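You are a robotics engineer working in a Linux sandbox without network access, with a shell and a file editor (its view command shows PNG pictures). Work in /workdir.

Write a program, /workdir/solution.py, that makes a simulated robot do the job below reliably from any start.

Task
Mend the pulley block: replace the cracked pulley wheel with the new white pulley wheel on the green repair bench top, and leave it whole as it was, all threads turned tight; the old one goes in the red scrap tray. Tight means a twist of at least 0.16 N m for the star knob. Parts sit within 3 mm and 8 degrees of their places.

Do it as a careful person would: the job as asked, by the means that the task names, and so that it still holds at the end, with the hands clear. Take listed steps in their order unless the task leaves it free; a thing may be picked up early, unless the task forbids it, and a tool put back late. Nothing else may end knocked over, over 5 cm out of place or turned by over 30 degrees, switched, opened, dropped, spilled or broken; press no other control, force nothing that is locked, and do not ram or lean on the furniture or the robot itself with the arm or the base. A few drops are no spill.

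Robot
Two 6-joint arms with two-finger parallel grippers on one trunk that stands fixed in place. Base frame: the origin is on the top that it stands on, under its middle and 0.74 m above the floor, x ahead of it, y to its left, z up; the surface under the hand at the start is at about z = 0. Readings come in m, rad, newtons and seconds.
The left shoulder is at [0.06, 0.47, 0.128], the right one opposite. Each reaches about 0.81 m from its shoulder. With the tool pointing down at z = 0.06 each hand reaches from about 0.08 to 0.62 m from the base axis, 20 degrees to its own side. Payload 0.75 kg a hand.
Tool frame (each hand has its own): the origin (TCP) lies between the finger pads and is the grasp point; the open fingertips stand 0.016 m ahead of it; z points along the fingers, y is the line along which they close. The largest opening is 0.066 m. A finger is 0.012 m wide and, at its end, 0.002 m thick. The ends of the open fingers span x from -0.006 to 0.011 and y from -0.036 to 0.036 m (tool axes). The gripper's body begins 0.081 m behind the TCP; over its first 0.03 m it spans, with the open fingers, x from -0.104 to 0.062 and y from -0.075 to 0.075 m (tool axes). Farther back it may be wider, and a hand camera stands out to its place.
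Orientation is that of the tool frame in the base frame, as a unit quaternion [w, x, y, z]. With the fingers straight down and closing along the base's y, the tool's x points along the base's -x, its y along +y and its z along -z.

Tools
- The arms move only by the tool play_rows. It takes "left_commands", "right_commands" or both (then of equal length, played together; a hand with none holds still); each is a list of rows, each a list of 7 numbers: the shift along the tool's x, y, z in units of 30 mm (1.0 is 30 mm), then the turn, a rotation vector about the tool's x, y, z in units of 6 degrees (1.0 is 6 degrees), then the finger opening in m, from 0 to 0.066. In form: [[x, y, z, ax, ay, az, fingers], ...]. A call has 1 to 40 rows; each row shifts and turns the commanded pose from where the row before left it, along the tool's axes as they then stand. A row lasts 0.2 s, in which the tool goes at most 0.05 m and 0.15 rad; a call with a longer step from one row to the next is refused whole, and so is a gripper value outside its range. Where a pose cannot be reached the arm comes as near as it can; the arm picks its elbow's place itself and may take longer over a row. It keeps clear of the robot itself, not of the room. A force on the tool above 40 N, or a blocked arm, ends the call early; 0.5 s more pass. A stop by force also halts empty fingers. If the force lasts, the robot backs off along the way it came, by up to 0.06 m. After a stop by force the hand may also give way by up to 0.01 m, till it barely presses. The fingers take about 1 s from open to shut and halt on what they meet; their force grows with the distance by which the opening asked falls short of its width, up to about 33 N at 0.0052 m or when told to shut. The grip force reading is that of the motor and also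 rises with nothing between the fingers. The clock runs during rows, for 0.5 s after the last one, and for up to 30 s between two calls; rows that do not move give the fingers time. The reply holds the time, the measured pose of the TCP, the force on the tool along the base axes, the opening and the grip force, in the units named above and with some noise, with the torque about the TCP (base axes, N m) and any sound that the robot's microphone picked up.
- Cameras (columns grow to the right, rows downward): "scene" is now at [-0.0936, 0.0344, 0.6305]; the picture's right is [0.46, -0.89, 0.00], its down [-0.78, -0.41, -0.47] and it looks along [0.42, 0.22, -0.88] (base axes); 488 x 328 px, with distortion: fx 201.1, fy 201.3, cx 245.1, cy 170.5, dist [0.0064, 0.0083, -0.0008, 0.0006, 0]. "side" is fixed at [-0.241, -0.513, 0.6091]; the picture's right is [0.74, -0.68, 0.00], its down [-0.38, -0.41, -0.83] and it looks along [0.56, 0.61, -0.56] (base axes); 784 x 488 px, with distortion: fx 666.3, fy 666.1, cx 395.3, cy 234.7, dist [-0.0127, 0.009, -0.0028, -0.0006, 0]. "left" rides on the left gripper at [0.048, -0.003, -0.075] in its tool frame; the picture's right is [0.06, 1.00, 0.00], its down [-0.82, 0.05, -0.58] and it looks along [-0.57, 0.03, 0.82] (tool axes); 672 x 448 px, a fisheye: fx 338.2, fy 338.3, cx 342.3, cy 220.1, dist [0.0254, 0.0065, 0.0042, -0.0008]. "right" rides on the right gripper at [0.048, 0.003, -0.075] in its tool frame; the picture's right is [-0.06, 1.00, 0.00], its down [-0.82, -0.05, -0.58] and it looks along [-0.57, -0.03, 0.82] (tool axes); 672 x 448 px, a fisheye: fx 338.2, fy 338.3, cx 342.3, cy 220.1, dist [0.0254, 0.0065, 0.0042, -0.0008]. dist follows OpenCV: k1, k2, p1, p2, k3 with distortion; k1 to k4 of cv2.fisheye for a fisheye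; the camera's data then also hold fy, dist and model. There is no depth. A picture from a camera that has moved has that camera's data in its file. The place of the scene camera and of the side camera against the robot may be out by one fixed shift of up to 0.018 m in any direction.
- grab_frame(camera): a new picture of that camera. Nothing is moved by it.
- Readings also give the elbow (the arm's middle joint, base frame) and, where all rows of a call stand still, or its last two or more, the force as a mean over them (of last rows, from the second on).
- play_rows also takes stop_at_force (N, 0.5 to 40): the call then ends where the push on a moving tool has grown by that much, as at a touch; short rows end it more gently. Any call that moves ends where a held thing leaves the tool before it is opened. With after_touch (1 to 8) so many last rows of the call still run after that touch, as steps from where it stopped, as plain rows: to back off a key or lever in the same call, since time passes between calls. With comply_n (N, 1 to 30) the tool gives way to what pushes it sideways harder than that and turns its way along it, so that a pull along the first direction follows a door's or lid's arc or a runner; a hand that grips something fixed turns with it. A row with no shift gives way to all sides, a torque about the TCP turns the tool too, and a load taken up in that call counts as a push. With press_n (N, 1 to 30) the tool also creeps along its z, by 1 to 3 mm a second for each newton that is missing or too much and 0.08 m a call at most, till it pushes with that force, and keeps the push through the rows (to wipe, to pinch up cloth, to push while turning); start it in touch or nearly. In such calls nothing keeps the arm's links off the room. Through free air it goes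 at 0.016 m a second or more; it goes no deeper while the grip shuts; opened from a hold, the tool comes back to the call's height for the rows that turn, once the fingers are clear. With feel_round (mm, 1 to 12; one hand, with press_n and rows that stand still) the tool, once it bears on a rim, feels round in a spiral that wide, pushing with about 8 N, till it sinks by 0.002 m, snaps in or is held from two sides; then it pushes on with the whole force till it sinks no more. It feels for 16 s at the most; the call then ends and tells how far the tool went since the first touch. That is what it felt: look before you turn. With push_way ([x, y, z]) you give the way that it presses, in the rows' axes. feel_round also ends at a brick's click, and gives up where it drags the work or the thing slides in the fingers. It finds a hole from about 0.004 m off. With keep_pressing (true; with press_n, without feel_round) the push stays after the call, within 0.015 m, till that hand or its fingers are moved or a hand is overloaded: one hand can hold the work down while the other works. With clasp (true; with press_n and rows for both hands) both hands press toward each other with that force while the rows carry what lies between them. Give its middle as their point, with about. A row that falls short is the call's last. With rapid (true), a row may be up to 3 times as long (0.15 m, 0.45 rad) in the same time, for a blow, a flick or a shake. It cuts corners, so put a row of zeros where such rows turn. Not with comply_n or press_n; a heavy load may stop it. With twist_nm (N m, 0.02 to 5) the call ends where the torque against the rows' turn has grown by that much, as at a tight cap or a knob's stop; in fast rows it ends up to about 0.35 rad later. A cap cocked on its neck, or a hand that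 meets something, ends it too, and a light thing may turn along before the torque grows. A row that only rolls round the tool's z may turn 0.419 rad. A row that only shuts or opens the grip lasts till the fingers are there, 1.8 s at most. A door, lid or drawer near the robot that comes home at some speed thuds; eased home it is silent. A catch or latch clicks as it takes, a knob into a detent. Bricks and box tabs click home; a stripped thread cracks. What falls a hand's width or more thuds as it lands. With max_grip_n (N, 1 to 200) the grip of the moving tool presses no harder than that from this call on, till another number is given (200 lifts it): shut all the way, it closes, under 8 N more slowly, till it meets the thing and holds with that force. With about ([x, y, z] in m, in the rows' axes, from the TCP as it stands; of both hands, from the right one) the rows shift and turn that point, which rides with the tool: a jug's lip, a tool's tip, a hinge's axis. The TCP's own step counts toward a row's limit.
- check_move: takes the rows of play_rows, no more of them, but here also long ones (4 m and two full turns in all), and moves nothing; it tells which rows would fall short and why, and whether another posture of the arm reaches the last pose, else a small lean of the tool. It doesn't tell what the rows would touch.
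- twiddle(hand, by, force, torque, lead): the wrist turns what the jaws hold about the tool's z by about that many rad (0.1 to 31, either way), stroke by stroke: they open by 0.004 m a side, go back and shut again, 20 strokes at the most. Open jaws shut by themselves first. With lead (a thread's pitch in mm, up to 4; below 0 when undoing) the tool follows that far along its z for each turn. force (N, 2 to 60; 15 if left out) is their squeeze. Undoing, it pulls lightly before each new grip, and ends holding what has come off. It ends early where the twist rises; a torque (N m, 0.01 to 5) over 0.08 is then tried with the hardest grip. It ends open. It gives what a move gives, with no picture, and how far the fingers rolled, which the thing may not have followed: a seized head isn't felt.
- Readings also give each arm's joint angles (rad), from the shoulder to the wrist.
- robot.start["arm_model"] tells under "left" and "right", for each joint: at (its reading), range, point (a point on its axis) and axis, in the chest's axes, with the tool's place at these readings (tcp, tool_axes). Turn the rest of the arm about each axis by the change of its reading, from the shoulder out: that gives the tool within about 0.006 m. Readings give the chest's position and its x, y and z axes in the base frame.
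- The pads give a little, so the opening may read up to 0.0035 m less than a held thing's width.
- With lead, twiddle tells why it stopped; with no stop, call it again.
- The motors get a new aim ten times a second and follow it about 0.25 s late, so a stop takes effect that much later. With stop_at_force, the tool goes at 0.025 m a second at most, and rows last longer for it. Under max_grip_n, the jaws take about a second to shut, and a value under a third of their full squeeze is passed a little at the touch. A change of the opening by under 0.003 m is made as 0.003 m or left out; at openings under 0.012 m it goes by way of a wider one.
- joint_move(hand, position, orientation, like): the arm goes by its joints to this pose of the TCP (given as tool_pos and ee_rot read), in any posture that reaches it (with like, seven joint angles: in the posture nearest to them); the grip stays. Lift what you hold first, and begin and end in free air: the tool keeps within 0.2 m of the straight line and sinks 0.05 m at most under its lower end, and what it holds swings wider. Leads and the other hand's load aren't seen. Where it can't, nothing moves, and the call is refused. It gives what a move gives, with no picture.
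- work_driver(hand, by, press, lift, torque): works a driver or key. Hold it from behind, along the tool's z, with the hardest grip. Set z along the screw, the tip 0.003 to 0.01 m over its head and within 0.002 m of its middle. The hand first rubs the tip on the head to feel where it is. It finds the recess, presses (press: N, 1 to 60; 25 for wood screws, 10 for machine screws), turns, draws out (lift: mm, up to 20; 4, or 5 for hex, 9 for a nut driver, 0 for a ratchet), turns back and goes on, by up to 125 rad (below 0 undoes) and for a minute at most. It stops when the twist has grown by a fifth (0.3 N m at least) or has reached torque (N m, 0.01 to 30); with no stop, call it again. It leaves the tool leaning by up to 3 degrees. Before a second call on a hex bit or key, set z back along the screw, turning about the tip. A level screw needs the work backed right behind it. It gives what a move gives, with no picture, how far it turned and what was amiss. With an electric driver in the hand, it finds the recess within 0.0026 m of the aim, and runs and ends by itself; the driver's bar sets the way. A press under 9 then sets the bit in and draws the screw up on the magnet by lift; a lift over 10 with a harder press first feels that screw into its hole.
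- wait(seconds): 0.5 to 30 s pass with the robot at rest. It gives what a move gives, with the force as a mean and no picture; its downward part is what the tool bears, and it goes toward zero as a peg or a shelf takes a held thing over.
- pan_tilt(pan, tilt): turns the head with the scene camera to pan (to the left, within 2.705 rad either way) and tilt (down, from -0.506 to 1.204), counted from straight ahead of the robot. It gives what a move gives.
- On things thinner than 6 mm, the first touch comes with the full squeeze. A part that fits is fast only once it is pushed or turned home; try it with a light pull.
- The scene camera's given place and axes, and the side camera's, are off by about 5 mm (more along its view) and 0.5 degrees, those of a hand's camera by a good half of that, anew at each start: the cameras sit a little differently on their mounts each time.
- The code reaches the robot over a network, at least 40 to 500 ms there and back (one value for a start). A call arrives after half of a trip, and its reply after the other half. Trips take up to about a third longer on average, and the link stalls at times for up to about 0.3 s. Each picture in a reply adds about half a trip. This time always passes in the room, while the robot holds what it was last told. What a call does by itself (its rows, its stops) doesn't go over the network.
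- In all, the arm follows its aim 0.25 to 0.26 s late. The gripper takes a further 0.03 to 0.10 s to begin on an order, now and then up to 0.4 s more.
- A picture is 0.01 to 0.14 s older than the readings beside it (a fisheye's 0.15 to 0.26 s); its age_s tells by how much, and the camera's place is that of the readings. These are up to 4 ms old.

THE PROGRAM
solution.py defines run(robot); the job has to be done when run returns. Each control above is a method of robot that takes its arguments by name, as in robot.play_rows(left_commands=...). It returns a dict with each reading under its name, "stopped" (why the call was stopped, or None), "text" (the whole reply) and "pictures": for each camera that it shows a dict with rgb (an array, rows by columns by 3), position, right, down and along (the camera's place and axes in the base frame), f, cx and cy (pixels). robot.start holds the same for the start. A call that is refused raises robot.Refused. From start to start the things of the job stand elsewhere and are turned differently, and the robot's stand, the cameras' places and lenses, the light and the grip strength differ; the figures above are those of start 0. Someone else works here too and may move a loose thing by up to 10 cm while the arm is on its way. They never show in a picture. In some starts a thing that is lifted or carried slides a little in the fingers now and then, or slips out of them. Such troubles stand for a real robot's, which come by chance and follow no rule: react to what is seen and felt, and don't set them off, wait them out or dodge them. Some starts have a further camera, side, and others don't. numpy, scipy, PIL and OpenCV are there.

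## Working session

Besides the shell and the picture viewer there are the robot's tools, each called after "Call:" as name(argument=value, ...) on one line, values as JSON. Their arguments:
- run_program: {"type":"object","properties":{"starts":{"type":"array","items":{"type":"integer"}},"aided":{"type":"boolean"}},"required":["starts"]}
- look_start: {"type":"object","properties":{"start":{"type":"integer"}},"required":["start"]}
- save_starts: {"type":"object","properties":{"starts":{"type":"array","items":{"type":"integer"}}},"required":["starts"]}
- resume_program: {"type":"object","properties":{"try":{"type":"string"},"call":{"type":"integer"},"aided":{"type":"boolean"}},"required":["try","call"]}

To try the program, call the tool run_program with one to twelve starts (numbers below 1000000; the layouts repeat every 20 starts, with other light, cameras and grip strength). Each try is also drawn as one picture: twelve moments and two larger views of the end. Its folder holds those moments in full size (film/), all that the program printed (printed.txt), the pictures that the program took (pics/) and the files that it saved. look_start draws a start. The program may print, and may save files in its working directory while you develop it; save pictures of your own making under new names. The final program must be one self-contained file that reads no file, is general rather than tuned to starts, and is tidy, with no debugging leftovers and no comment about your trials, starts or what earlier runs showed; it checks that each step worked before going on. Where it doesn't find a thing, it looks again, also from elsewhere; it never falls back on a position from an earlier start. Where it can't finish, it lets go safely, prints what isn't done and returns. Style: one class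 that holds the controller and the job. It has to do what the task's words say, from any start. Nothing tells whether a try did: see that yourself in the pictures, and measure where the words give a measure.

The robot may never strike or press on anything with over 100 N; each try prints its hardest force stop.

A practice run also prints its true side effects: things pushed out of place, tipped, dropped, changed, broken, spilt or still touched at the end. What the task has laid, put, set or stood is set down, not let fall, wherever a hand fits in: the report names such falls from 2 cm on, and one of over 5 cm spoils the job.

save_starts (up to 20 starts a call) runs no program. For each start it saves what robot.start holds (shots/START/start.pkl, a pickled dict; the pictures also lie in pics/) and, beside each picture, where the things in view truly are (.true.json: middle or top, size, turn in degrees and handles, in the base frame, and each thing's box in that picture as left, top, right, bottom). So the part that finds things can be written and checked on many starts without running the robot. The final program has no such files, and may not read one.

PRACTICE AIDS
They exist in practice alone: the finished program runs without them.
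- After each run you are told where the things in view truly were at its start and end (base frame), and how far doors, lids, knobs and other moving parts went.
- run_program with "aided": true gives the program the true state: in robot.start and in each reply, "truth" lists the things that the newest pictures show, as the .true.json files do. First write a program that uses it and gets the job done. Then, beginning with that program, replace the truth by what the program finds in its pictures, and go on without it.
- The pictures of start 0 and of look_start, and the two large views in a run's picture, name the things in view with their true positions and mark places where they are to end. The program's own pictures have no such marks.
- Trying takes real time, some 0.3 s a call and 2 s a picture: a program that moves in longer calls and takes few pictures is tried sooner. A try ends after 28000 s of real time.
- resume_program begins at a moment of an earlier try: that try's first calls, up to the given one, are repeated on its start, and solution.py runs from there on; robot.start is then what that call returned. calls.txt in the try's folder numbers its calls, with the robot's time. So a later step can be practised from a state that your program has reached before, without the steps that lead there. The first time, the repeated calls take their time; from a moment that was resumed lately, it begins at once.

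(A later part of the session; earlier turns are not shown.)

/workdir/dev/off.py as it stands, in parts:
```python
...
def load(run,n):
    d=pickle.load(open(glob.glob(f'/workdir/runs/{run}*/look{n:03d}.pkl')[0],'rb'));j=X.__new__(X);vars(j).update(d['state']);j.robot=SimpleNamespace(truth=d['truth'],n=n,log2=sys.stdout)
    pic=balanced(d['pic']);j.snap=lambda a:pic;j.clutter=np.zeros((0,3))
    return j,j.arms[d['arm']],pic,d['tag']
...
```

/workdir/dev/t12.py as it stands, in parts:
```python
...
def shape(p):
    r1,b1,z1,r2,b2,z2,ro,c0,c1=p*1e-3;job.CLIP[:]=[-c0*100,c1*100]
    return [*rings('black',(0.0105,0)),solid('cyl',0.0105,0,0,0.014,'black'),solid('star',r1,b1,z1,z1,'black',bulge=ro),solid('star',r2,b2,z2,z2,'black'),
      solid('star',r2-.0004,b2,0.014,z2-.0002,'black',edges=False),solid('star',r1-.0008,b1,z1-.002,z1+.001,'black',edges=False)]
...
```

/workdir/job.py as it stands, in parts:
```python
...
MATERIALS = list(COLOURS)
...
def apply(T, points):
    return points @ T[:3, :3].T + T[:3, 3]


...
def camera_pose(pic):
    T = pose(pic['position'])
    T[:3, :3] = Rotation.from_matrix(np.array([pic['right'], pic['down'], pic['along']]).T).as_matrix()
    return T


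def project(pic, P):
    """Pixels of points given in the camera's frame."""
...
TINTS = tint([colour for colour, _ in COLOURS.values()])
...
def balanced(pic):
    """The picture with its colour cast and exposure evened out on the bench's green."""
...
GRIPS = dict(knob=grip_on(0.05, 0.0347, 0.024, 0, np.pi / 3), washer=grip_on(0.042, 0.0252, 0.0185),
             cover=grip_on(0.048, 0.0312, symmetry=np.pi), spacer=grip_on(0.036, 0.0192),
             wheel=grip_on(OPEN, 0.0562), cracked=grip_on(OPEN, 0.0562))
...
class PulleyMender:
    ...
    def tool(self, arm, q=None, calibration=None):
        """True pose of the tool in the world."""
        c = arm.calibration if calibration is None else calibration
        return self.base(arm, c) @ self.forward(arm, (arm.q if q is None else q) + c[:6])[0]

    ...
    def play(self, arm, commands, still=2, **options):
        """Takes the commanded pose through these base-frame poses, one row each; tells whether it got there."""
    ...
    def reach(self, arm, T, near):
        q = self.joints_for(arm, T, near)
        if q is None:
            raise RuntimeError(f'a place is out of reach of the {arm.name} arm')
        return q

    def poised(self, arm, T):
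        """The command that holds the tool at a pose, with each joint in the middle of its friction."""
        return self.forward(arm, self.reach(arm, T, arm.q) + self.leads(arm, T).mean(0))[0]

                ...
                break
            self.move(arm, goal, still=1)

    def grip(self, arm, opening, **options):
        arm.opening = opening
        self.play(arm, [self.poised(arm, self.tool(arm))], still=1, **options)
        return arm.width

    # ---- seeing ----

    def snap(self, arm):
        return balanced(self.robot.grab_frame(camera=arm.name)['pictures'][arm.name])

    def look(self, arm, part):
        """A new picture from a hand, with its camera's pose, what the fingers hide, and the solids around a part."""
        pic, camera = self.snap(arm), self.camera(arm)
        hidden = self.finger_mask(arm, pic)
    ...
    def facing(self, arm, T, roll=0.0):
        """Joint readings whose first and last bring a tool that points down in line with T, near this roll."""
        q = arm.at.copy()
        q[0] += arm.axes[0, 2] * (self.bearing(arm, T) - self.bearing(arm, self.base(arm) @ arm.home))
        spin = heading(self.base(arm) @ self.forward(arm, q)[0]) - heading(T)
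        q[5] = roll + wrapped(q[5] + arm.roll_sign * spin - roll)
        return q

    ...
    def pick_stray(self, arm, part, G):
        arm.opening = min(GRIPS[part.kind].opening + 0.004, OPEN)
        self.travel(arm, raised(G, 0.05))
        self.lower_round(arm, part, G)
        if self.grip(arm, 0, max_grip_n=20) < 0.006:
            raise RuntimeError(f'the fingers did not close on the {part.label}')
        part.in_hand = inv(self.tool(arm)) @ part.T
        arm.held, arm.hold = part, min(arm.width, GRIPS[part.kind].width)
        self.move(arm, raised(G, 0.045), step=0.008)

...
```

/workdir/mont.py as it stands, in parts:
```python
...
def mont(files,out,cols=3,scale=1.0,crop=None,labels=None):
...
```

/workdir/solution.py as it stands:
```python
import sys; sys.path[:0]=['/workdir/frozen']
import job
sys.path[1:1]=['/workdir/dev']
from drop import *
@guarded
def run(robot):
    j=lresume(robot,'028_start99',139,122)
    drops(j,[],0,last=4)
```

```bash
cd /workdir && cut -c1-200 runs/030_start99/log.txt | tail -n +61; python - <<'E'
import pickle
f=open('runs/030_start99/joints.pkl','rb')
while True:
    try: d=pickle.load(f)
    except EOFError: break
    if 233<=d['n']<=240 or 253<=d['n']<=257: print(d['n'],d['tag'],d['w'],d['t'],d['F'])
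E
```

```text
  275 SEARCH FAILED the washer slipped out of the fingers [([-111, -140, 59], 90), ([-25, 171, 5], 0)]
  275 FREE HANDS
  277 SEARCH washer
  283 places 3 [[-114.0, -141.0, 22.0], [113.0, -394.0, 28.0]]
  283 LYING washer views 3 overlap 0.52 middle [-112.93 -141.28   14.  ] tilt 90 az -172 low 1.4 cpu 0.1 TRUTH [([-111, -141, 14], 90), ([-25, 171, 5], 0)]
  283 stands False [0.19, 0.13, 0.28]
  283 stray room 13.5
  290 LOST washer [-108.41 -139.99   58.22] None
  290 picked stray, lean 17 tcp [-113.11 -142.41   66.01] w 0.0078 F [0.6, -1.5, -3.9] q6 0.07
  290 SEARCH FAILED the washer slipped out of the fingers [([-111, -141, 54], 90), ([-25, 171, 5], 0)]
  290 FREE HANDS
  292 SEARCH washer
  298 places 3 [[-136.0, -146.0, 4.0], [112.0, -394.0, 28.0]]
  298 LYING washer views 3 overlap 0.79 middle [-136.01 -144.01    6.  ] tilt 0 az 0 low 2.0 cpu 0.1 TRUTH [([-134, -145, 5], 180), ([-25, 171, 5], 0)]
  298 stands True [0.79, 0.9, 0.94]
  298 NO ROOM washer [-136.2  -143.09   -0.27]
  298 stray room 3.1
  303 picked stray, lean 35 tcp [-136.53 -141.86   64.85] w 0.0254 F [-0.1, -0.9, -4.7] q6 -1.26
  309 tipped out, lean 35 tcp [221.15 270.39  71.23] w 0.0454 F [1.3, 0.1, -4.3] q6 0.85
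  315 places 3 [[222.0, 270.0, 4.0], [480.0, 393.0, 10.0], [469.0, 228.0, 16.0]]
  315 LYING washer views 3 overlap 0.82 middle [222. 270.   4.] tilt 0 az 0 low 0.0 cpu 0.1 TRUTH [([229, 266, 5], 180), ([-25, 171, 5], 0)]
  315 stands True [0.66, 0.82, 0.85]
  315 FOUND washer  [221.88 271.13  -0.12] [([229, 266, 5], 180), ([-25, 171, 5], 0)]
  317 locate washer True [221.   270.91  -0.12] change [-0.88 -0.22 -0.01  0.  ] [0.64, 0.64, 0.0, 0.0]
  323 gripped washer [ 6.11  0.   18.19] tcp [227.04 270.65  18.14] w 0.0251 F [2.9, -0.5, 1.2] q6 0.0
  325 held washer [ 5.12  0.   18.86] change [ 0.99  0.   -0.67 -0.    3.67  0.  ] foot [-190.13   32.25   40.88] [0.78, 0.87]
  327 set down 0.0 tcp [-184.42   27.98   18.86] w 0.0251 F [-0.4, 0.5, 5.9] q6 0.84
  331 locate washer True [-189.44   32.09   -0.01] change [-1.32  0.5  -0.01  0.  ] [0.86]
  331 CHECKPOINT 4 lay_aside ['washer'] clock 763.0 wall 6286
233 play:move:settle 0.0459 559.1 [-0.1, -1.4, 0.7]
234 play:move:lower_round 0.0459 560.7 [-0.2, 0.1, 2.6]
235 play:move:settle 0.0459 561.7 [0.1, -0.7, 2.8]
236 play:move:settle 0.0459 562.8 [0.3, -4.0, -0.6]
237 play:grip:pick_stray 0.0219 563.9 [-0.4, 0.1, -2.0]
238 play:move:pick_stray 0.0076 566.1 [-0.2, -0.7, -3.5]
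239 play:grip:free_hands 0.0356 567.1 [-0.6, 0.0, -1.3]
240 play:grip:free_hands 0.0659 568.1 [-1.3, -0.5, -1.6]
253 play:move:lower_round 0.0462 605.1 [0.0, -2.1, 3.0]
254 play:move:settle 0.0462 606.1 [-0.3, 4.5, 1.6]
255 play:grip:pick_stray 0.0259 607.1 [-0.2, 1.0, -1.2]
256 play:move:pick_stray 0.0078 609.4 [-0.1, -1.9, -3.3]
257 play:grip:free_hands 0.0356 610.4 [0.1, -1.8, -1.6]
```

```bash
cd /workdir && grep -h "did not close" runs/0[12]*/printed.txt | sort | uniq -c; python - <<'E'
s=open('job.py').read()
old=s[s.index("    def grip(self, arm, opening, **options):"):s.index("    # ---- seeing ----")]
new='''    def grip(self, arm, opening):
        """Opens the fingers, or shuts them on a part, which takes longer; gives the opening that they reach."""
        arm.opening = opening
        self.play(arm, [self.poised(arm, self.tool(arm))], still=1 if opening else 7, max_grip_n=20)
        return arm.width

'''
s=s.replace(old,new)
s=s.replace("self.grip(arm, 0, max_grip_n=20)","self.grip(arm, 0)")
open('job.py','w').write(s)
E
grep -n "self.grip(\|max_grip" job.py; awk 'length>120' job.py
```

```text
      3 Trying again, because the fingers did not close on the washer.
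856:        self.play(arm, [self.poised(arm, self.tool(arm))], still=1 if opening else 7, max_grip_n=20)
1370:        if self.grip(arm, 0) < 0.006:
1421:        self.grip(arm, min(arm.width + 0.02, OPEN))
1461:        if abs(self.grip(arm, 0) - GRIPS[part.kind].width) > 0.003:
1473:        self.grip(arm, GRIPS[part.kind].opening)
1645:        free = self.roll(arm, angle, still=1, max_grip_n=20 if arm.held else 15, **options)
1727:        self.grip(arm, GRIPS['knob'].opening)
1804:                self.grip(arm, min(OPEN, max(arm.width + 0.015, 0.036)))
```

```bash
cd /workdir && python - <<'E'
s=open('job.py').read()
s=s.replace("        arm.held, arm.hold = part, min(arm.width, GRIPS[part.kind].width)\n","        arm.held, arm.hold = part, 0.01\n")
open('job.py','w').write(s)
E
cp job.py frozen/; cp job.py dev/job_v10.py; cp job.py solution.py; python -c "import solution"
```

```text
(no output)
```

Call:
run_program(starts=[110,111,112,113,114,115,116,117,118,119])

```text
start 110: the program ran to its end; ended at 775 s after 395 calls; force stops 0; side effects: none; picture: runs/031_start110/film.png
truly, at the start (base frame, m): white pulley wheel middle [0.25, 0.101, 0.037], turned -90.0 degrees; white pulley wheel middle [0.363, 0.075, 0.009], turned 56.0 degrees; cover plate middle [0.25, 0.058, 0.058], turned -90.0 degrees; thick washer middle [0.25, 0.101, 0.066], turned -90.0 degrees; thick washer middle [0.25, 0.015, 0.066], turned -90.0 degrees; star knob middle [0.25, 0.101, 0.084], turned -90.0 degrees; star knob middle [0.25, 0.015, 0.084], turned -90.0 degrees; cracked pulley wheel middle [0.25, 0.015, 0.037], turned -90.0 degrees; red scrap tray top [0.186, -0.157, 0.004], turned -114.0 degrees; red scrap tray middle [0.186, -0.157,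 0.016], turned -114.0 degrees; axle plate middle [0.25, 0.058, 0.047], turned -90.0 degrees; tap body middle [0.318, -0.312, 0.032], turned -90.0 degrees; pulley leaflet middle [0.529, 0.137, 0.133], turned -87.0 degrees; valve stem middle [0.23, -0.287, 0.041], turned -90.0 degrees; valve stem middle [0.23, -0.332, 0.041], turned -90.0 degrees; black gasket middle [0.23, -0.374, 0.039], turned -90.0 degrees
truly, at the end (base frame, m): white pulley wheel middle [0.25, 0.1, 0.037], turned -90.0 degrees; white pulley wheel middle [0.25, 0.014, 0.037], turned 56.0 degrees; cover plate middle [0.25, 0.057, 0.058], turned -90.0 degrees; thick washer middle [0.251, 0.101, 0.066], turned -90.0 degrees; thick washer middle [0.25, 0.014, 0.066], turned -91.0 degrees; star knob middle [0.25, 0.101, 0.084], turned 93.0 degrees; star knob middle [0.25, 0.015, 0.084], turned -157.0 degrees; cracked pulley wheel middle [0.183, -0.159, 0.013], turned -105.0 degrees; red scrap tray top [0.186, -0.157, 0.004], turned -114.0 degrees; black gasket middle [0.23, -0.374, 0.039], turned -90.0 degrees; black gasket middle [0.23, -0.416, 0.039], turned -90.0 degrees; tap body middle [0.318, -0.392, 0.032], turned -90.0 degrees; valve stem middle [0.23, -0.332, 0.041], turned -90.0 degrees; tap body middle [0.318, -0.312, 0.032], turned -90.0 degrees; valve stem middle [0.23, -0.287, 0.041], turned -90.0 degrees; red scrap tray middle [0.186, -0.157, 0.016], turned -114.0 degrees
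Trying again, because the cover slipped out of the fingers.

start 111: the program ran to its end; ended at 837 s after 416 calls; force stops 0; side effects: none; picture: runs/031_start111/film.png
truly, at the start (base frame, m): white pulley wheel middle [0.25, 0.15, 0.037], turned -90.0 degrees; white pulley wheel middle [0.132, 0.271, 0.009], turned 166.0 degrees; cover plate middle [0.25, 0.107, 0.058], turned -90.0 degrees; thick washer middle [0.25, 0.15, 0.066], turned -90.0 degrees; thick washer middle [0.25, 0.064, 0.066], turned -90.0 degrees; star knob middle [0.25, 0.15, 0.084], turned -90.0 degrees; star knob middle [0.25, 0.064, 0.084], turned -90.0 degrees; cracked pulley wheel middle [0.25, 0.065, 0.037], turned -90.0 degrees; red scrap tray top [0.303, -0.102, 0.004], turned -100.0 degrees; red scrap tray middle [0.303, -0.102, 0.016], turned -100.0 degrees; pulley leaflet middle [0.553, 0.007, 0.133], turned -104.0 degrees; axle plate middle [0.25, 0.107, 0.047], turned -90.0 degrees; tap body middle [0.318, -0.262, 0.032], turned -90.0 degrees; valve stem middle [0.23, -0.238, 0.041], turned -90.0 degrees; valve stem middle [0.23, -0.283, 0.041], turned -90.0 degrees; tap body middle [0.318, -0.342, 0.032], turned -90.0 degrees
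truly, at the end (base frame, m): white pulley wheel middle [0.251, 0.151, 0.037], turned -90.0 degrees; white pulley wheel middle [0.25, 0.064, 0.037], turned 151.0 degrees; cover plate middle [0.25, 0.107, 0.058], turned -90.0 degrees; thick washer middle [0.251, 0.151, 0.066], turned -150.0 degrees; thick washer middle [0.25, 0.065, 0.066], turned -75.0 degrees; star knob middle [0.25, 0.151, 0.084], turned 151.0 degrees; star knob middle [0.25, 0.065, 0.084], turned 92.0 degrees; cracked pulley wheel middle [0.302, -0.106, 0.013], turned -75.0 degrees; red scrap tray top [0.303, -0.102, 0.004], turned -100.0 degrees; black gasket middle [0.23, -0.366, 0.039], turned -90.0 degrees; black gasket middle [0.23, -0.324, 0.039], turned -90.0 degrees; tap body middle [0.318, -0.342, 0.032], turned -90.0 degrees; valve stem middle [0.23, -0.283, 0.041], turned -90.0 degrees; tap body middle [0.318, -0.262, 0.032], turned -90.0 degrees; valve stem middle [0.23, -0.238, 0.041], turned -90.0 degrees; axle plate middle [0.25, 0.108, 0.047], turned -90.0 degrees
Trying again, because the washer slipped out of the fingers.

start 112: the program ran to its end; ended at 744 s after 387 calls; force stops 0; side effects: none; picture: runs/031_start112/film.png
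truly, at the start (base frame, m): white pulley wheel middle [0.25, 0.101, 0.037], turned -90.0 degrees; white pulley wheel middle [0.243, 0.276, 0.009], turned -13.0 degrees; cover plate middle [0.25, 0.058, 0.058], turned -90.0 degrees; thick washer middle [0.25, 0.101, 0.066], turned -90.0 degrees; thick washer middle [0.25, 0.015, 0.066], turned -90.0 degrees; star knob middle [0.25, 0.101, 0.084], turned -90.0 degrees; star knob middle [0.25, 0.015, 0.084], turned -90.0 degrees; cracked pulley wheel middle [0.25, 0.015, 0.037], turned -90.0 degrees; red scrap tray top [0.182, -0.147, 0.004], turned -70.0 degrees; axle plate middle [0.25, 0.058, 0.047], turned -90.0 degrees; red scrap tray middle [0.182, -0.147, 0.016], turned -70.0 degrees; pulley leaflet middle [0.595, -0.051, 0.133], turned -92.0 degrees; tap body middle [0.318, -0.312, 0.032], turned -90.0 degrees; valve stem middle [0.23, -0.287, 0.041], turned -90.0 degrees; valve stem middle [0.23, -0.332, 0.041], turned -90.0 degrees; black gasket middle [0.23, -0.374, 0.039], turned -90.0 degrees
truly, at the end (base frame, m): white pulley wheel middle [0.25, 0.101, 0.037], turned -90.0 degrees; white pulley wheel middle [0.25, 0.015, 0.037], turned -58.0 degrees; cover plate middle [0.25, 0.057, 0.058], turned -91.0 degrees; thick washer middle [0.25, 0.101, 0.066], turned -121.0 degrees; thick washer middle [0.25, 0.015, 0.066], turned -91.0 degrees; star knob middle [0.25, 0.101, 0.084], turned 93.0 degrees; star knob middle [0.25, 0.015, 0.084], turned 144.0 degrees; cracked pulley wheel middle [0.182, -0.146, 0.013], turned -120.0 degrees; red scrap tray top [0.182, -0.147, 0.004], turned -70.0 degrees; black gasket middle [0.23, -0.374, 0.039], turned -90.0 degrees; black gasket middle [0.23, -0.416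, 0.039], turned -90.0 degrees; tap body middle [0.318, -0.392, 0.032], turned -90.0 degrees; valve stem middle [0.23, -0.332, 0.041], turned -90.0 degrees; tap body middle [0.318, -0.312, 0.032], turned -90.0 degrees; valve stem middle [0.23, -0.287, 0.041], turned -90.0 degrees; red scrap tray middle [0.182, -0.147, 0.016], turned -70.0 degrees
truly, parts that move: yellow welcome box lid flap turns from 90 (shut) to 0 (open) degrees: 0 at the start, 0 to 0 on the way, 0 at the end

start 113: the program ran to its end; ended at 879 s after 407 calls; force stops 0; side effects: none; picture: runs/031_start113/film.png
truly, at the start (base frame, m): white pulley wheel middle [0.25, 0.001, 0.037], turned -90.0 degrees; white pulley wheel middle [0.125, 0.037, 0.009], turned 129.0 degrees; cover plate middle [0.25, -0.042, 0.058], turned -90.0 degrees; thick washer middle [0.25, 0.001, 0.066], turned -90.0 degrees; thick washer middle [0.25, -0.085, 0.066], turned -90.0 degrees; star knob middle [0.25, 0.001, 0.084], turned -90.0 degrees; star knob middle [0.25, -0.085, 0.084], turned -90.0 degrees; cracked pulley wheel middle [0.25, -0.085, 0.037], turned -90.0 degrees; red scrap tray top [0.287, -0.265, 0.004], turned -80.0 degrees; axle plate middle [0.25, -0.042, 0.047], turned -90.0 degrees; red scrap tray middle [0.287, -0.265, 0.016], turned -80.0 degrees; tap body middle [0.318, -0.412, 0.032], turned -90.0 degrees; valve stem middle [0.23, -0.387, 0.041], turned -90.0 degrees; valve stem middle [0.23, -0.432, 0.041], turned -90.0 degrees; pulley leaflet middle [0.558, -0.109, 0.133], turned -87.0 degrees; black gasket middle [0.23, -0.474, 0.039], turned -90.0 degrees
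truly, at the end (base frame, m): white pulley wheel middle [0.25, 0.0, 0.037], turned -90.0 degrees; white pulley wheel middle [0.249, -0.085, 0.037], turned -148.0 degrees; cover plate middle [0.249, -0.042, 0.058], turned -90.0 degrees; thick washer middle [0.249, 0.0, 0.066], turned -90.0 degrees; thick washer middle [0.249, -0.085, 0.066], turned -120.0 degrees; star knob middle [0.25, 0.0, 0.084], turned 161.0 degrees; star knob middle [0.25, -0.086, 0.084], turned 161.0 degrees; cracked pulley wheel middle [0.284, -0.265, 0.013], turned -135.0 degrees; red scrap tray top [0.287, -0.265, 0.004], turned -80.0 degrees; tap body middle [0.318, -0.412, 0.032], turned -90.0 degrees; valve stem middle [0.23, -0.387, 0.041], turned -90.0 degrees; valve stem middle [0.23, -0.432, 0.041], turned -90.0 degrees; black gasket middle [0.23, -0.474, 0.039], turned -90.0 degrees; tap body middle [0.318, -0.492, 0.032], turned -90.0 degrees; black gasket middle [0.23, -0.516, 0.039], turned -90.0 degrees; red scrap tray middle [0.287, -0.265, 0.016], turned -80.0 degrees
truly, parts that move: yellow welcome box lid flap turns from 90 (shut) to 0 (open) degrees: 0 at the start, 0 to 0 on the way, 0 at the end; yellow welcome box right lid wing turns from 90 (shut) to 0 (open) degrees: 0 at the start, 0 to 0 on the way, 0 at the end; yellow welcome box lid turns from 90 (shut) to 0 (open) degrees: 0 at the start, 0 to 0 on the way, 0 at the end
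Trying again, because the cover slipped out of the fingers.
Trying again, because the new wheel slipped out of the fingers.

start 114: the program ran to its end; ended at 801 s after 369 calls; force stops 0; side effects: none; picture: runs/031_start114/film.png
truly, at the start (base frame, m): white pulley wheel middle [0.25, 0.101, 0.037], turned -90.0 degrees; white pulley wheel middle [0.184, 0.261, 0.009], turned -53.0 degrees; cover plate middle [0.25, 0.058, 0.058], turned -90.0 degrees; thick washer middle [0.25, 0.101, 0.066], turned -90.0 degrees; thick washer middle [0.25, 0.015, 0.066], turned -90.0 degrees; star knob middle [0.25, 0.101, 0.084], turned -90.0 degrees; star knob middle [0.25, 0.015, 0.084], turned -90.0 degrees; cracked pulley wheel middle [0.25, 0.015, 0.037], turned -90.0 degrees; red scrap tray top [0.254, -0.143, 0.004], turned -99.0 degrees; pulley leaflet middle [0.493, -0.023, 0.133], turned -99.0 degrees; red scrap tray middle [0.254, -0.143, 0.016], turned -99.0 degrees; axle plate middle [0.25, 0.058, 0.047], turned -90.0 degrees; tap body middle [0.318, -0.312, 0.032], turned -90.0 degrees; valve stem middle [0.23, -0.287, 0.041], turned -90.0 degrees; valve stem middle [0.23, -0.332, 0.041], turned -90.0 degrees; black gasket middle [0.23, -0.374, 0.039], turned -90.0 degrees
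truly, at the end (base frame, m): white pulley wheel middle [0.251, 0.101, 0.037], turned -90.0 degrees; white pulley wheel middle [0.25, 0.015, 0.037], turned -83.0 degrees; cover plate middle [0.25, 0.058, 0.058], turned -90.0 degrees; thick washer middle [0.251, 0.101, 0.066], turned -75.0 degrees; thick washer middle [0.25, 0.015, 0.066], turned -90.0 degrees; star knob middle [0.25, 0.101, 0.084], turned 152.0 degrees; star knob middle [0.25, 0.015, 0.084], turned -97.0 degrees; cracked pulley wheel middle [0.252, -0.143, 0.013], turned -120.0 degrees; red scrap tray top [0.254, -0.143, 0.004], turned -99.0 degrees; black gasket middle [0.23, -0.416, 0.039], turned -90.0 degrees; black gasket middle [0.23, -0.374, 0.039], turned -90.0 degrees; tap body middle [0.318, -0.392, 0.032], turned -90.0 degrees; valve stem middle [0.23, -0.332, 0.041], turned -90.0 degrees; tap body middle [0.318, -0.312, 0.032], turned -90.0 degrees; valve stem middle [0.23, -0.287, 0.041], turned -90.0 degrees; red scrap tray middle [0.254, -0.143, 0.016], turned -99.0 degrees
truly, parts that move: yellow welcome box lid flap turns from 90 (shut) to 0 (open) degrees: 0 at the start, 0 to 0 on the way, 0 at the end

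start 115: the program ran to its end; ended at 876 s after 400 calls; force stops 0; side effects: none; picture: runs/031_start115/film.png
truly, at the start (base frame, m): white pulley wheel middle [0.25, 0.0, 0.037], turned -90.0 degrees; white pulley wheel middle [0.115, 0.176, 0.009], turned 48.0 degrees; cover plate middle [0.25, -0.043, 0.058], turned -90.0 degrees; thick washer middle [0.25, 0.0, 0.066], turned -90.0 degrees; thick washer middle [0.25, -0.086, 0.066], turned -90.0 degrees; star knob middle [0.25, 0.0, 0.084], turned -90.0 degrees; star knob middle [0.25, -0.086, 0.084], turned -90.0 degrees; cracked pulley wheel middle [0.25, -0.085, 0.037], turned -90.0 degrees; red scrap tray top [0.256, -0.242, 0.004], turned -92.0 degrees; pulley leaflet middle [0.466, 0.001, 0.133], turned -93.0 degrees; axle plate middle [0.25, -0.043, 0.047], turned -90.0 degrees; red scrap tray middle [0.256, -0.242, 0.016], turned -92.0 degrees; tap body middle [0.318, -0.412, 0.032], turned -90.0 degrees; valve stem middle [0.23, -0.388, 0.041], turned -90.0 degrees; valve stem middle [0.23, -0.433, 0.041], turned -90.0 degrees; black gasket middle [0.23, -0.474, 0.039], turned -90.0 degrees
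truly, at the end (base frame, m): brass spacer middle [0.25, 0.001, 0.05], turned -90.0 degrees; white pulley wheel middle [0.25, 0.001, 0.037], turned -90.0 degrees; brass spacer middle [0.25, -0.085, 0.024], turned -90.0 degrees; brass spacer middle [0.25, -0.084, 0.05], turned -90.0 degrees; white pulley wheel middle [0.249, -0.085, 0.037], turned 153.0 degrees; cover plate middle [0.25, -0.042, 0.058], turned -90.0 degrees; thick washer middle [0.25, 0.001, 0.066], turned -76.0 degrees; thick washer middle [0.25, -0.084, 0.066], turned 179.0 degrees; star knob middle [0.25, 0.001, 0.084], turned 163.0 degrees; star knob middle [0.25, -0.085, 0.084], turned -139.0 degrees; cracked pulley wheel middle [0.256, -0.242, 0.013], turned -135.0 degrees; red scrap tray top [0.256, -0.242, 0.004], turned -92.0 degrees; valve stem middle [0.23, -0.388, 0.041], turned -90.0 degrees; tap body middle [0.318, -0.412, 0.032], turned -90.0 degrees; valve stem middle [0.23, -0.433, 0.041], turned -90.0 degrees; black gasket middle [0.23, -0.474, 0.039], turned -90.0 degrees
truly, parts that move: yellow welcome box lid flap turns from 90 (shut) to 0 (open) degrees: 0 at the start, 0 to 0 on the way, 0 at the end; yellow welcome box right lid wing turns from 90 (shut) to 0 (open) degrees: 0 at the start, 0 to 0 on the way, 0 at the end; yellow welcome box lid turns from 90 (shut) to 0 (open) degrees: 0 at the start, 0 to 0 on the way, 0 at the end; yellow welcome box left lid wing turns from 90 (shut) to 0 (open) degrees: 0 at the start, 0 to 0 on the way, 0 at the end
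Trying again, because the new wheel slipped out of the fingers.

start 116: the program ran to its end; ended at 799 s after 398 calls; force stops 0; side effects: none; picture: runs/031_start116/film.png
truly, at the start (base frame, m): white pulley wheel middle [0.25, 0.101, 0.037], turned -90.0 degrees; white pulley wheel middle [0.168, 0.225, 0.009], turned -134.0 degrees; cover plate middle [0.25, 0.058, 0.058], turned -90.0 degrees; thick washer middle [0.25, 0.101, 0.066], turned -90.0 degrees; thick washer middle [0.25, 0.015, 0.066], turned -90.0 degrees; star knob middle [0.25, 0.101, 0.084], turned -90.0 degrees; star knob middle [0.25, 0.015, 0.084], turned -90.0 degrees; cracked pulley wheel middle [0.25, 0.015, 0.037], turned -90.0 degrees; red scrap tray top [0.212, -0.183, 0.004], turned -81.0 degrees; pulley leaflet middle [0.482, 0.024, 0.133], turned -83.0 degrees; axle plate middle [0.25, 0.058, 0.047], turned -90.0 degrees; red scrap tray middle [0.212, -0.183, 0.016], turned -81.0 degrees; tap body middle [0.318, -0.312, 0.032], turned -90.0 degrees; valve stem middle [0.23, -0.287, 0.041], turned -90.0 degrees; valve stem middle [0.23, -0.332, 0.041], turned -90.0 degrees; black gasket middle [0.23, -0.374, 0.039], turned -90.0 degrees
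truly, at the end (base frame, m): white pulley wheel middle [0.25, 0.102, 0.037], turned -90.0 degrees; white pulley wheel middle [0.25, 0.015, 0.037], turned -165.0 degrees; cover plate middle [0.251, 0.058, 0.058], turned -90.0 degrees; thick washer middle [0.251, 0.101, 0.066], turned -112.0 degrees; thick washer middle [0.25, 0.015, 0.066], turned -61.0 degrees; star knob middle [0.25, 0.101, 0.084], turned 158.0 degrees; star knob middle [0.25, 0.015, 0.084], turned -83.0 degrees; cracked pulley wheel middle [0.212, -0.182, 0.013], turned -120.0 degrees; red scrap tray top [0.212, -0.183, 0.004], turned -81.0 degrees; black gasket middle [0.23, -0.374, 0.039], turned -90.0 degrees; black gasket middle [0.23, -0.416, 0.039], turned -90.0 degrees; tap body middle [0.318, -0.392, 0.032], turned -90.0 degrees; valve stem middle [0.23, -0.332, 0.041], turned -90.0 degrees; tap body middle [0.318, -0.312, 0.032], turned -90.0 degrees; valve stem middle [0.23, -0.287, 0.041], turned -90.0 degrees; red scrap tray middle [0.212, -0.183, 0.016], turned -81.0 degrees
truly, parts that move: yellow welcome box lid flap turns from 90 (shut) to 0 (open) degrees: 0 at the start, 0 to 0 on the way, 0 at the end

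start 117: the program ran to its end; ended at 1529 s after 592 calls; force stops 0; side effects: none; picture: runs/031_start117/film.png
truly, at the start (base frame, m): white pulley wheel middle [0.25, 0.101, 0.037], turned -90.0 degrees; white pulley wheel middle [0.251, 0.299, 0.009], turned -77.0 degrees; cover plate middle [0.25, 0.058, 0.058], turned -90.0 degrees; thick washer middle [0.25, 0.101, 0.066], turned -90.0 degrees; thick washer middle [0.25, 0.015, 0.066], turned -90.0 degrees; star knob middle [0.25, 0.101, 0.084], turned -90.0 degrees; star knob middle [0.25, 0.015, 0.084], turned -90.0 degrees; cracked pulley wheel middle [0.25, 0.015, 0.037], turned -90.0 degrees; red scrap tray top [0.303, -0.159, 0.004], turned -113.0 degrees; red scrap tray middle [0.303, -0.159, 0.016], turned -113.0 degrees; pulley leaflet middle [0.546, -0.081, 0.133], turned -91.0 degrees; axle plate middle [0.25, 0.058, 0.047], turned -90.0 degrees; tap body middle [0.318, -0.312, 0.032], turned -90.0 degrees; valve stem middle [0.23, -0.287, 0.041], turned -90.0 degrees; valve stem middle [0.23, -0.332, 0.041], turned -90.0 degrees; black gasket middle [0.23, -0.374, 0.039], turned -90.0 degrees
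truly, at the end (base frame, m): brass spacer middle [0.25, 0.1, 0.05], turned -90.0 degrees; white pulley wheel middle [0.25, 0.1, 0.037], turned -90.0 degrees; brass spacer middle [0.133, 0.078, 0.01], turned -98.0 degrees; white pulley wheel middle [0.251, 0.299, 0.009], turned -77.0 degrees; cover plate middle [0.364, 0.05, 0.004], turned -90.0 degrees; thick washer middle [0.197, 0.218, 0.004], turned -90.0 degrees; thick washer middle [0.328, 0.195, 0.004], turned 0.0 degrees; star knob middle [0.148, 0.158, 0.014], turned 14.0 degrees; star knob middle [0.149, -0.034, 0.014], turned 59.0 degrees; cracked pulley wheel middle [0.25, 0.014, 0.037], turned -90.0 degrees; red scrap tray top [0.303, -0.159, 0.004], turned -113.0 degrees; black gasket middle [0.23, -0.374, 0.039], turned -90.0 degrees; black gasket middle [0.23, -0.416, 0.039], turned -90.0 degrees; tap body middle [0.318, -0.392, 0.032], turned -90.0 degrees; valve stem middle [0.23, -0.332, 0.041], turned -90.0 degrees; tap body middle [0.318, -0.312, 0.032], turned -90.0 degrees
truly, parts that move: yellow welcome box lid flap turns from 90 (shut) to 0 (open) degrees: 0 at the start, 0 to 0 on the way, 0 at the end; yellow welcome box right lid wing turns from 90 (shut) to 0 (open) degrees: 0 at the start, 0 to 0 on the way, 0 at the end
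Trying again, because the spacer slipped out of the fingers.
Trying again, because the spacer is nowhere to be seen.
Trying again, because the spacer is nowhere to be seen.
Trying again, because the spacer is nowhere to be seen.
Trying again, because the spacer is nowhere to be seen.
Trying again, because the spacer is nowhere to be seen.
Stopped, because that went wrong six times. Not done: take off the spacer, scrap the cracked wheel, fit the new wheel, fit the spacer, fit the cover, fit the washer, fit the washer, fit the knob, fit the knob.

start 118: the program ran to its end; ended at 859 s after 407 calls; force stops 0; side effects: none; picture: runs/031_start118/film.png
truly, at the start (base frame, m): white pulley wheel middle [0.25, 0.1, 0.037], turned -90.0 degrees; white pulley wheel middle [0.151, 0.051, 0.009], turned 104.0 degrees; cover plate middle [0.25, 0.057, 0.058], turned -90.0 degrees; thick washer middle [0.25, 0.1, 0.066], turned -90.0 degrees; thick washer middle [0.25, 0.014, 0.066], turned -90.0 degrees; star knob middle [0.25, 0.1, 0.084], turned -90.0 degrees; star knob middle [0.25, 0.014, 0.084], turned -90.0 degrees; cracked pulley wheel middle [0.25, 0.015, 0.037], turned -90.0 degrees; red scrap tray top [0.163, -0.184, 0.004], turned -76.0 degrees; tap body middle [0.318, -0.312, 0.032], turned -90.0 degrees; valve stem middle [0.23, -0.288, 0.041], turned -90.0 degrees; axle plate middle [0.25, 0.057, 0.047], turned -90.0 degrees; red scrap tray middle [0.163, -0.184, 0.016], turned -76.0 degrees; valve stem middle [0.23, -0.333, 0.041], turned -90.0 degrees; black gasket middle [0.23, -0.374, 0.039], turned -90.0 degrees; pulley leaflet middle [0.584, 0.182, 0.133], turned -90.0 degrees
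truly, at the end (base frame, m): white pulley wheel middle [0.251, 0.101, 0.037], turned -90.0 degrees; white pulley wheel middle [0.25, 0.015, 0.037], turned 104.0 degrees; cover plate middle [0.25, 0.058, 0.058], turned -90.0 degrees; thick washer middle [0.251, 0.101, 0.066], turned -136.0 degrees; thick washer middle [0.25, 0.015, 0.066], turned -119.0 degrees; star knob middle [0.25, 0.101, 0.084], turned 151.0 degrees; star knob middle [0.25, 0.015, 0.084], turned 145.0 degrees; cracked pulley wheel middle [0.164, -0.185, 0.013], turned -120.0 degrees; red scrap tray top [0.163, -0.184, 0.004], turned -76.0 degrees; black gasket middle [0.23, -0.374, 0.039], turned -90.0 degrees; black gasket middle [0.23, -0.416, 0.039], turned -90.0 degrees; tap body middle [0.318, -0.392, 0.032], turned -90.0 degrees; valve stem middle [0.23, -0.333, 0.041], turned -90.0 degrees; tap body middle [0.318, -0.312, 0.032], turned -90.0 degrees; valve stem middle [0.23, -0.288, 0.041], turned -90.0 degrees; red scrap tray middle [0.163, -0.184, 0.016], turned -76.0 degrees

start 119: the program ran to its end; ended at 826 s after 389 calls; force stops 0; side effects: none; picture: runs/031_start119/film.png
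truly, at the start (base frame, m): white pulley wheel middle [0.25, 0.15, 0.037], turned -90.0 degrees; white pulley wheel middle [0.336, 0.299, 0.009], turned -7.0 degrees; cover plate middle [0.25, 0.107, 0.058], turned -90.0 degrees; thick washer middle [0.25, 0.15, 0.066], turned -90.0 degrees; thick washer middle [0.25, 0.064, 0.066], turned -90.0 degrees; star knob middle [0.25, 0.15, 0.084], turned -90.0 degrees; star knob middle [0.25, 0.064, 0.084], turned -90.0 degrees; cracked pulley wheel middle [0.25, 0.065, 0.037], turned -90.0 degrees; red scrap tray top [0.132, -0.128, 0.004], turned -80.0 degrees; axle plate middle [0.25, 0.107, 0.047], turned -90.0 degrees; red scrap tray middle [0.132, -0.128, 0.016], turned -80.0 degrees; pulley leaflet middle [0.554, 0.015, 0.133], turned -84.0 degrees; valve stem middle [0.23, -0.238, 0.041], turned -90.0 degrees; tap body middle [0.318, -0.262, 0.032], turned -90.0 degrees; valve stem middle [0.23, -0.283, 0.041], turned -90.0 degrees; black gasket middle [0.23, -0.324, 0.039], turned -90.0 degrees
truly, at the end (base frame, m): white pulley wheel middle [0.25, 0.15, 0.037], turned -90.0 degrees; white pulley wheel middle [0.25, 0.065, 0.037], turned -67.0 degrees; cover plate middle [0.251, 0.108, 0.058], turned -90.0 degrees; thick washer middle [0.251, 0.15, 0.066], turned -90.0 degrees; thick washer middle [0.25, 0.065, 0.066], turned -120.0 degrees; star knob middle [0.25, 0.151, 0.084], turned 147.0 degrees; star knob middle [0.25, 0.065, 0.084], turned 148.0 degrees; cracked pulley wheel middle [0.132, -0.13, 0.013], turned -15.0 degrees; red scrap tray top [0.132, -0.128, 0.004], turned -80.0 degrees; black gasket middle [0.23, -0.366, 0.039], turned -90.0 degrees; tap body middle [0.318, -0.342, 0.032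], turned -90.0 degrees; black gasket middle [0.23, -0.324, 0.039], turned -90.0 degrees; valve stem middle [0.23, -0.283, 0.041], turned -90.0 degrees; tap body middle [0.318, -0.262, 0.032], turned -90.0 degrees; valve stem middle [0.23, -0.238, 0.041], turned -90.0 degrees; axle plate middle [0.25, 0.108, 0.047], turned -90.0 degrees
truly, parts that move: yellow welcome box lid flap turns from 90 (shut) to 0 (open) degrees: 0 at the start, 0 to 0 on the way, 0 at the end
```

```bash
cd /workdir && ls runs/031_start117/pics | wc -l; ls runs/031_start117/pics | grep png | sed -n 30,60p | tr '\n' ' '; grep -n -i "left the tool" runs/031_start117/calls.txt | head; sed -n 160,185p runs/031_start117/calls.txt | cut -c1-150; cat mont.py; python -c "
import json,glob
f=sorted(glob.glob('runs/031_start117/pics/*.json'))[40];print(f,open(f).read()[:600])"
```

```text
468
168_left.png 170_left.png 180_left.png 182_left.png 184_left.png 188_scene.png 190_right.png 192_right.png 194_right.png 198_left.png 200_left.png 202_left.png 204_left.png 206_left.png 209_left.png 211_left.png 213_left.png 215_left.png 217_left.png 220_left.png 222_left.png 224_left.png 226_left.png 228_left.png 230_left.png 233_left.png 235_left.png 237_left.png 239_left.png 241_left.png 245_right.png 160 399.2 s play_rows
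161 404.8 s play_rows
162 405.1 s grab_frame
163 409.3 s play_rows
164 409.6 s grab_frame
165 413.7 s play_rows
166 414.0 s grab_frame
167 417.4 s play_rows
168 417.7 s grab_frame
169 422.3 s play_rows
170 422.6 s grab_frame
171 426.8 s play_rows
172 427.0 s grab_frame
173 431.6 s play_rows
174 431.9 s grab_frame
175 436.3 s play_rows
176 436.6 s grab_frame
177 440.8 s play_rows
178 441.1 s grab_frame
179 445.8 s play_rows
180 446.0 s grab_frame
181 450.2 s play_rows
182 450.5 s grab_frame
183 454.9 s play_rows
184 455.2 s grab_frame
185 457.7 s play_rows
import sys,cv2,numpy as np,os
def mont(files,out,cols=3,scale=1.0,crop=None,labels=None):
    ims=[]
    for i,f in enumerate(files):
        im=cv2.imread(f) if isinstance(f,str) else f
        if crop: im=im[crop[1]:crop[3],crop[0]:crop[2]]
        if ims and (np.array(im.shape[:2])!=sh).any(): im=cv2.resize(im,(int(sh[1]),int(sh[0])),interpolation=cv2.INTER_CUBIC)
        sh=np.array(im.shape[:2])
        im=cv2.resize(im,None,fx=scale,fy=scale,interpolation=cv2.INTER_CUBIC if scale>=1 else cv2.INTER_AREA)
        lab=labels[i] if labels else (os.path.basename(f) if isinstance(f,str) else str(i))
        cv2.putText(im,lab,(4,14),0,0.5,(0,255,255),1); ims.append(im)
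    while len(ims)%cols: ims.append(np.zeros_like(ims[0]))
    cv2.imwrite(out,np.vstack([np.hstack(ims[r:r+cols]) for r in range(0,len(ims),cols)]))
if __name__=='__main__':
    mont(sys.argv[4:],sys.argv[1],int(sys.argv[2]),float(sys.argv[3]))
runs/031_start117/pics/202_left.json {"position": [0.1576, 0.0496, 0.1991], "right": [-0.1294, 0.9916, -0.0017], "down": [0.8226, 0.1083, 0.5581], "along": [0.5535, 0.0708, -0.8298], "f": 338.2, "cx": 342.3, "cy": 220.1, "fy": 338.3, "dist": [0.0254, 0.0065, 0.0042, -0.0008], "model": "fisheye", "age_s": 0.22}
```

```bash
cd /workdir && cat > dev/t_at.py <<'E'
"""crops of a run's pictures round a base-frame point: t_at.py RUN x,y,z first last"""
import sys,glob,json,os;sys.path[:0]=['/workdir']
from job import *
from mont import mont
run,P,a,b=sys.argv[1],np.array(eval(sys.argv[2])),int(sys.argv[3]),int(sys.argv[4]);ims=[];labs=[];h=int(sys.argv[5]) if len(sys.argv)>5 else 50
for f in sorted(glob.glob(f'/workdir/runs/{run}/pics/*.json')):
    n=int(os.path.basename(f).split('_')[0])
    if not a<=n<=b: continue
    pic=json.load(open(f));pic.setdefault('model','pinhole');Q=apply(inv(camera_pose(pic)),P)
    if Q[2]<0.02: continue
    c=project(pic,Q).astype(int);im=cv2.imread(f[:-4]+'png')
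    if not(0<c[0]<im.shape[1] and 0<c[1]<im.shape[0]): continue
    im=cv2.copyMakeBorder(im,h,h,h,h,0);ims.append(im[c[1]:c[1]+2*h,c[0]:c[0]+2*h]);labs.append(os.path.basename(f)[:-5])
mont(ims[:18],'/workdir/view/a.png',6,100/h,labels=labs)
E
python dev/t_at.py 031_start117 0.133,0.078,0.01 150 215
```

```text
(no output)
```

View /workdir/view/a.png

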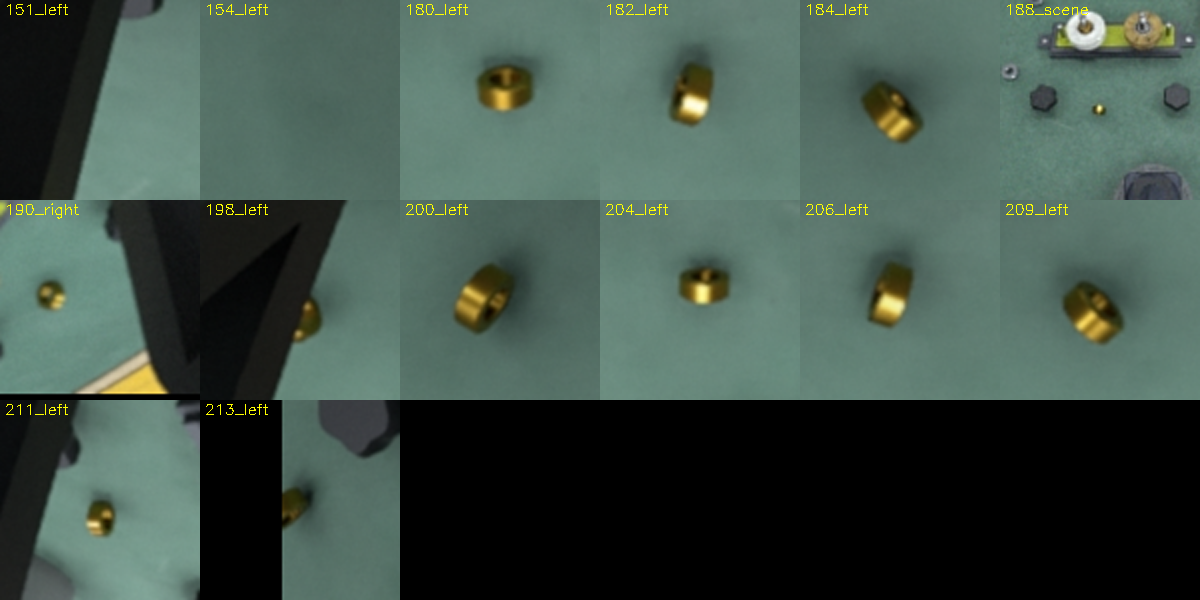

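```bash
cd /workdir && cat > dev/t_cls.py <<'E'
import sys,glob,json,os;sys.path[:0]=['/workdir']
from job import *
from mont import mont
run,P=sys.argv[1],np.array(eval(sys.argv[2]));ims=[];ims2=[];h=30
pal=np.array([(0,120,0),(0,255,160),(90,90,90),(0,0,0),(255,255,255),(40,70,140),(0,200,255),(200,160,160),(0,0,255)],np.uint8)
for n in sys.argv[3:]:
    f=glob.glob(f'/workdir/runs/{run}/pics/{n}_*.json')[0];pic=json.load(open(f));pic.setdefault('model','pinhole');pic['rgb']=cv2.imread(f[:-4]+'png')[...,::-1];pic=balanced(pic)
    c=project(pic,apply(inv(camera_pose(pic)),P)).astype(int);s=np.s_[c[1]-h:c[1]+h,c[0]-h:c[0]+h]
    cls=norm((pic['tint'][s][...,None,:]-TINTS)/[0.2,0.1,0.2],axis=-1).argmin(-1)
    ims.append(pic['rgb'][s].clip(0,255).astype(np.uint8)[...,::-1].copy());ims2.append(pal[cls])
    t=pic['tint'][s].reshape(-1,3);print(n,{MATERIALS[k]:(int((cls==k).sum()),np.round(np.median(t[cls.ravel()==k],0),2).tolist()) for k in np.unique(cls)})
print(dict(zip(MATERIALS,np.round(TINTS.astype(float),2).tolist())))
mont(ims+ims2,'/workdir/view/a.png',len(ims),3.3,labels=['']*99)
E
python dev/t_cls.py 031_start117 0.133,0.078,0.01 180 182 184 200 206 209 | sed 's/0000[0-9]*//g; s/9999[0-9]*//g'
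```

```text
180 {'bench': (3132, [0.11, 0.23, 1.73]), 'lime': (48, [0.64, 0.05, 1.47]), 'black': (4, [0.34, 0.05, 1.53]), 'white': (2, [0.33, 0.01, 1.74]), 'brown': (101, [0.52, -0.02, 1.53]), 'brass': (307, [0.68, -0.2, 1.54]), 'steel': (6, [0.3, 0.05, 1.72])}
182 {'bench': (3160, [0.11, 0.23, 1.72]), 'lime': (35, [0.68, 0.03, 1.46]), 'black': (10, [0.31, 0.05, 1.57]), 'white': (64, [0.23, -0.00, 1.94]), 'brown': (161, [0.47, -0.05, 1.58]), 'brass': (168, [0.68, -0.18, 1.5]), 'steel': (2, [0.3, 0.05, 1.74])}
184 {'bench': (3112, [0.11, 0.23, 1.7]), 'lime': (42, [0.70, 0.02, 1.42]), 'black': (13, [0.33, 0.07, 1.48]), 'brown': (110, [0.52, -0.03, 1.51]), 'brass': (319, [0.67, -0.18, 1.62]), 'steel': (4, [0.31, 0.05, 1.67])}
200 {'bench': (2991, [0.10, 0.21, 1.65]), 'lime': (39, [0.63, 0.05, 1.40]), 'black': (16, [0.34, 0.05, 1.48]), 'brown': (147, [0.50, -0.05, 1.46]), 'brass': (401, [0.64, -0.20, 1.58]), 'steel': (6, [0.31, 0.05, 1.66])}
206 {'bench': (3158, [0.11, 0.23, 1.72]), 'lime': (39, [0.68, 0.03, 1.44]), 'black': (14, [0.34, 0.05, 1.51]), 'white': (20, [0.34, -0.00, 1.90]), 'brown': (168, [0.5, -0.05, 1.74]), 'brass': (200, [0.67, -0.18, 1.55]), 'steel': (1, [0.33, 0.03, 1.7])}
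209 {'bench': (3080, [0.11, 0.23, 1.67]), 'lime': (28, [0.63, 0.05, 1.42]), 'black': (10, [0.37, 0.05, 1.48]), 'brown': (129, [0.54, -0.03, 1.49]), 'brass': (349, [0.67, -0.18, 1.59]), 'steel': (4, [0.31, 0.05, 1.69])}
{'bench': [0.12, 0.24, 1.7], 'lime': [1.05, 0.12, 1.7], 'cradle': [-0.09, 0.0, 1.55], 'black': [-0.05, 0.0, 1.5], 'white': [0.01, 0.0, 1.92], 'brown': [0.35, -0.17, 1.68], 'brass': [0.67, -0.25, 1.65], 'steel': [-0.03, 0.0, 1.84], 'red': [0.0, -1.17, 1.66]}
```

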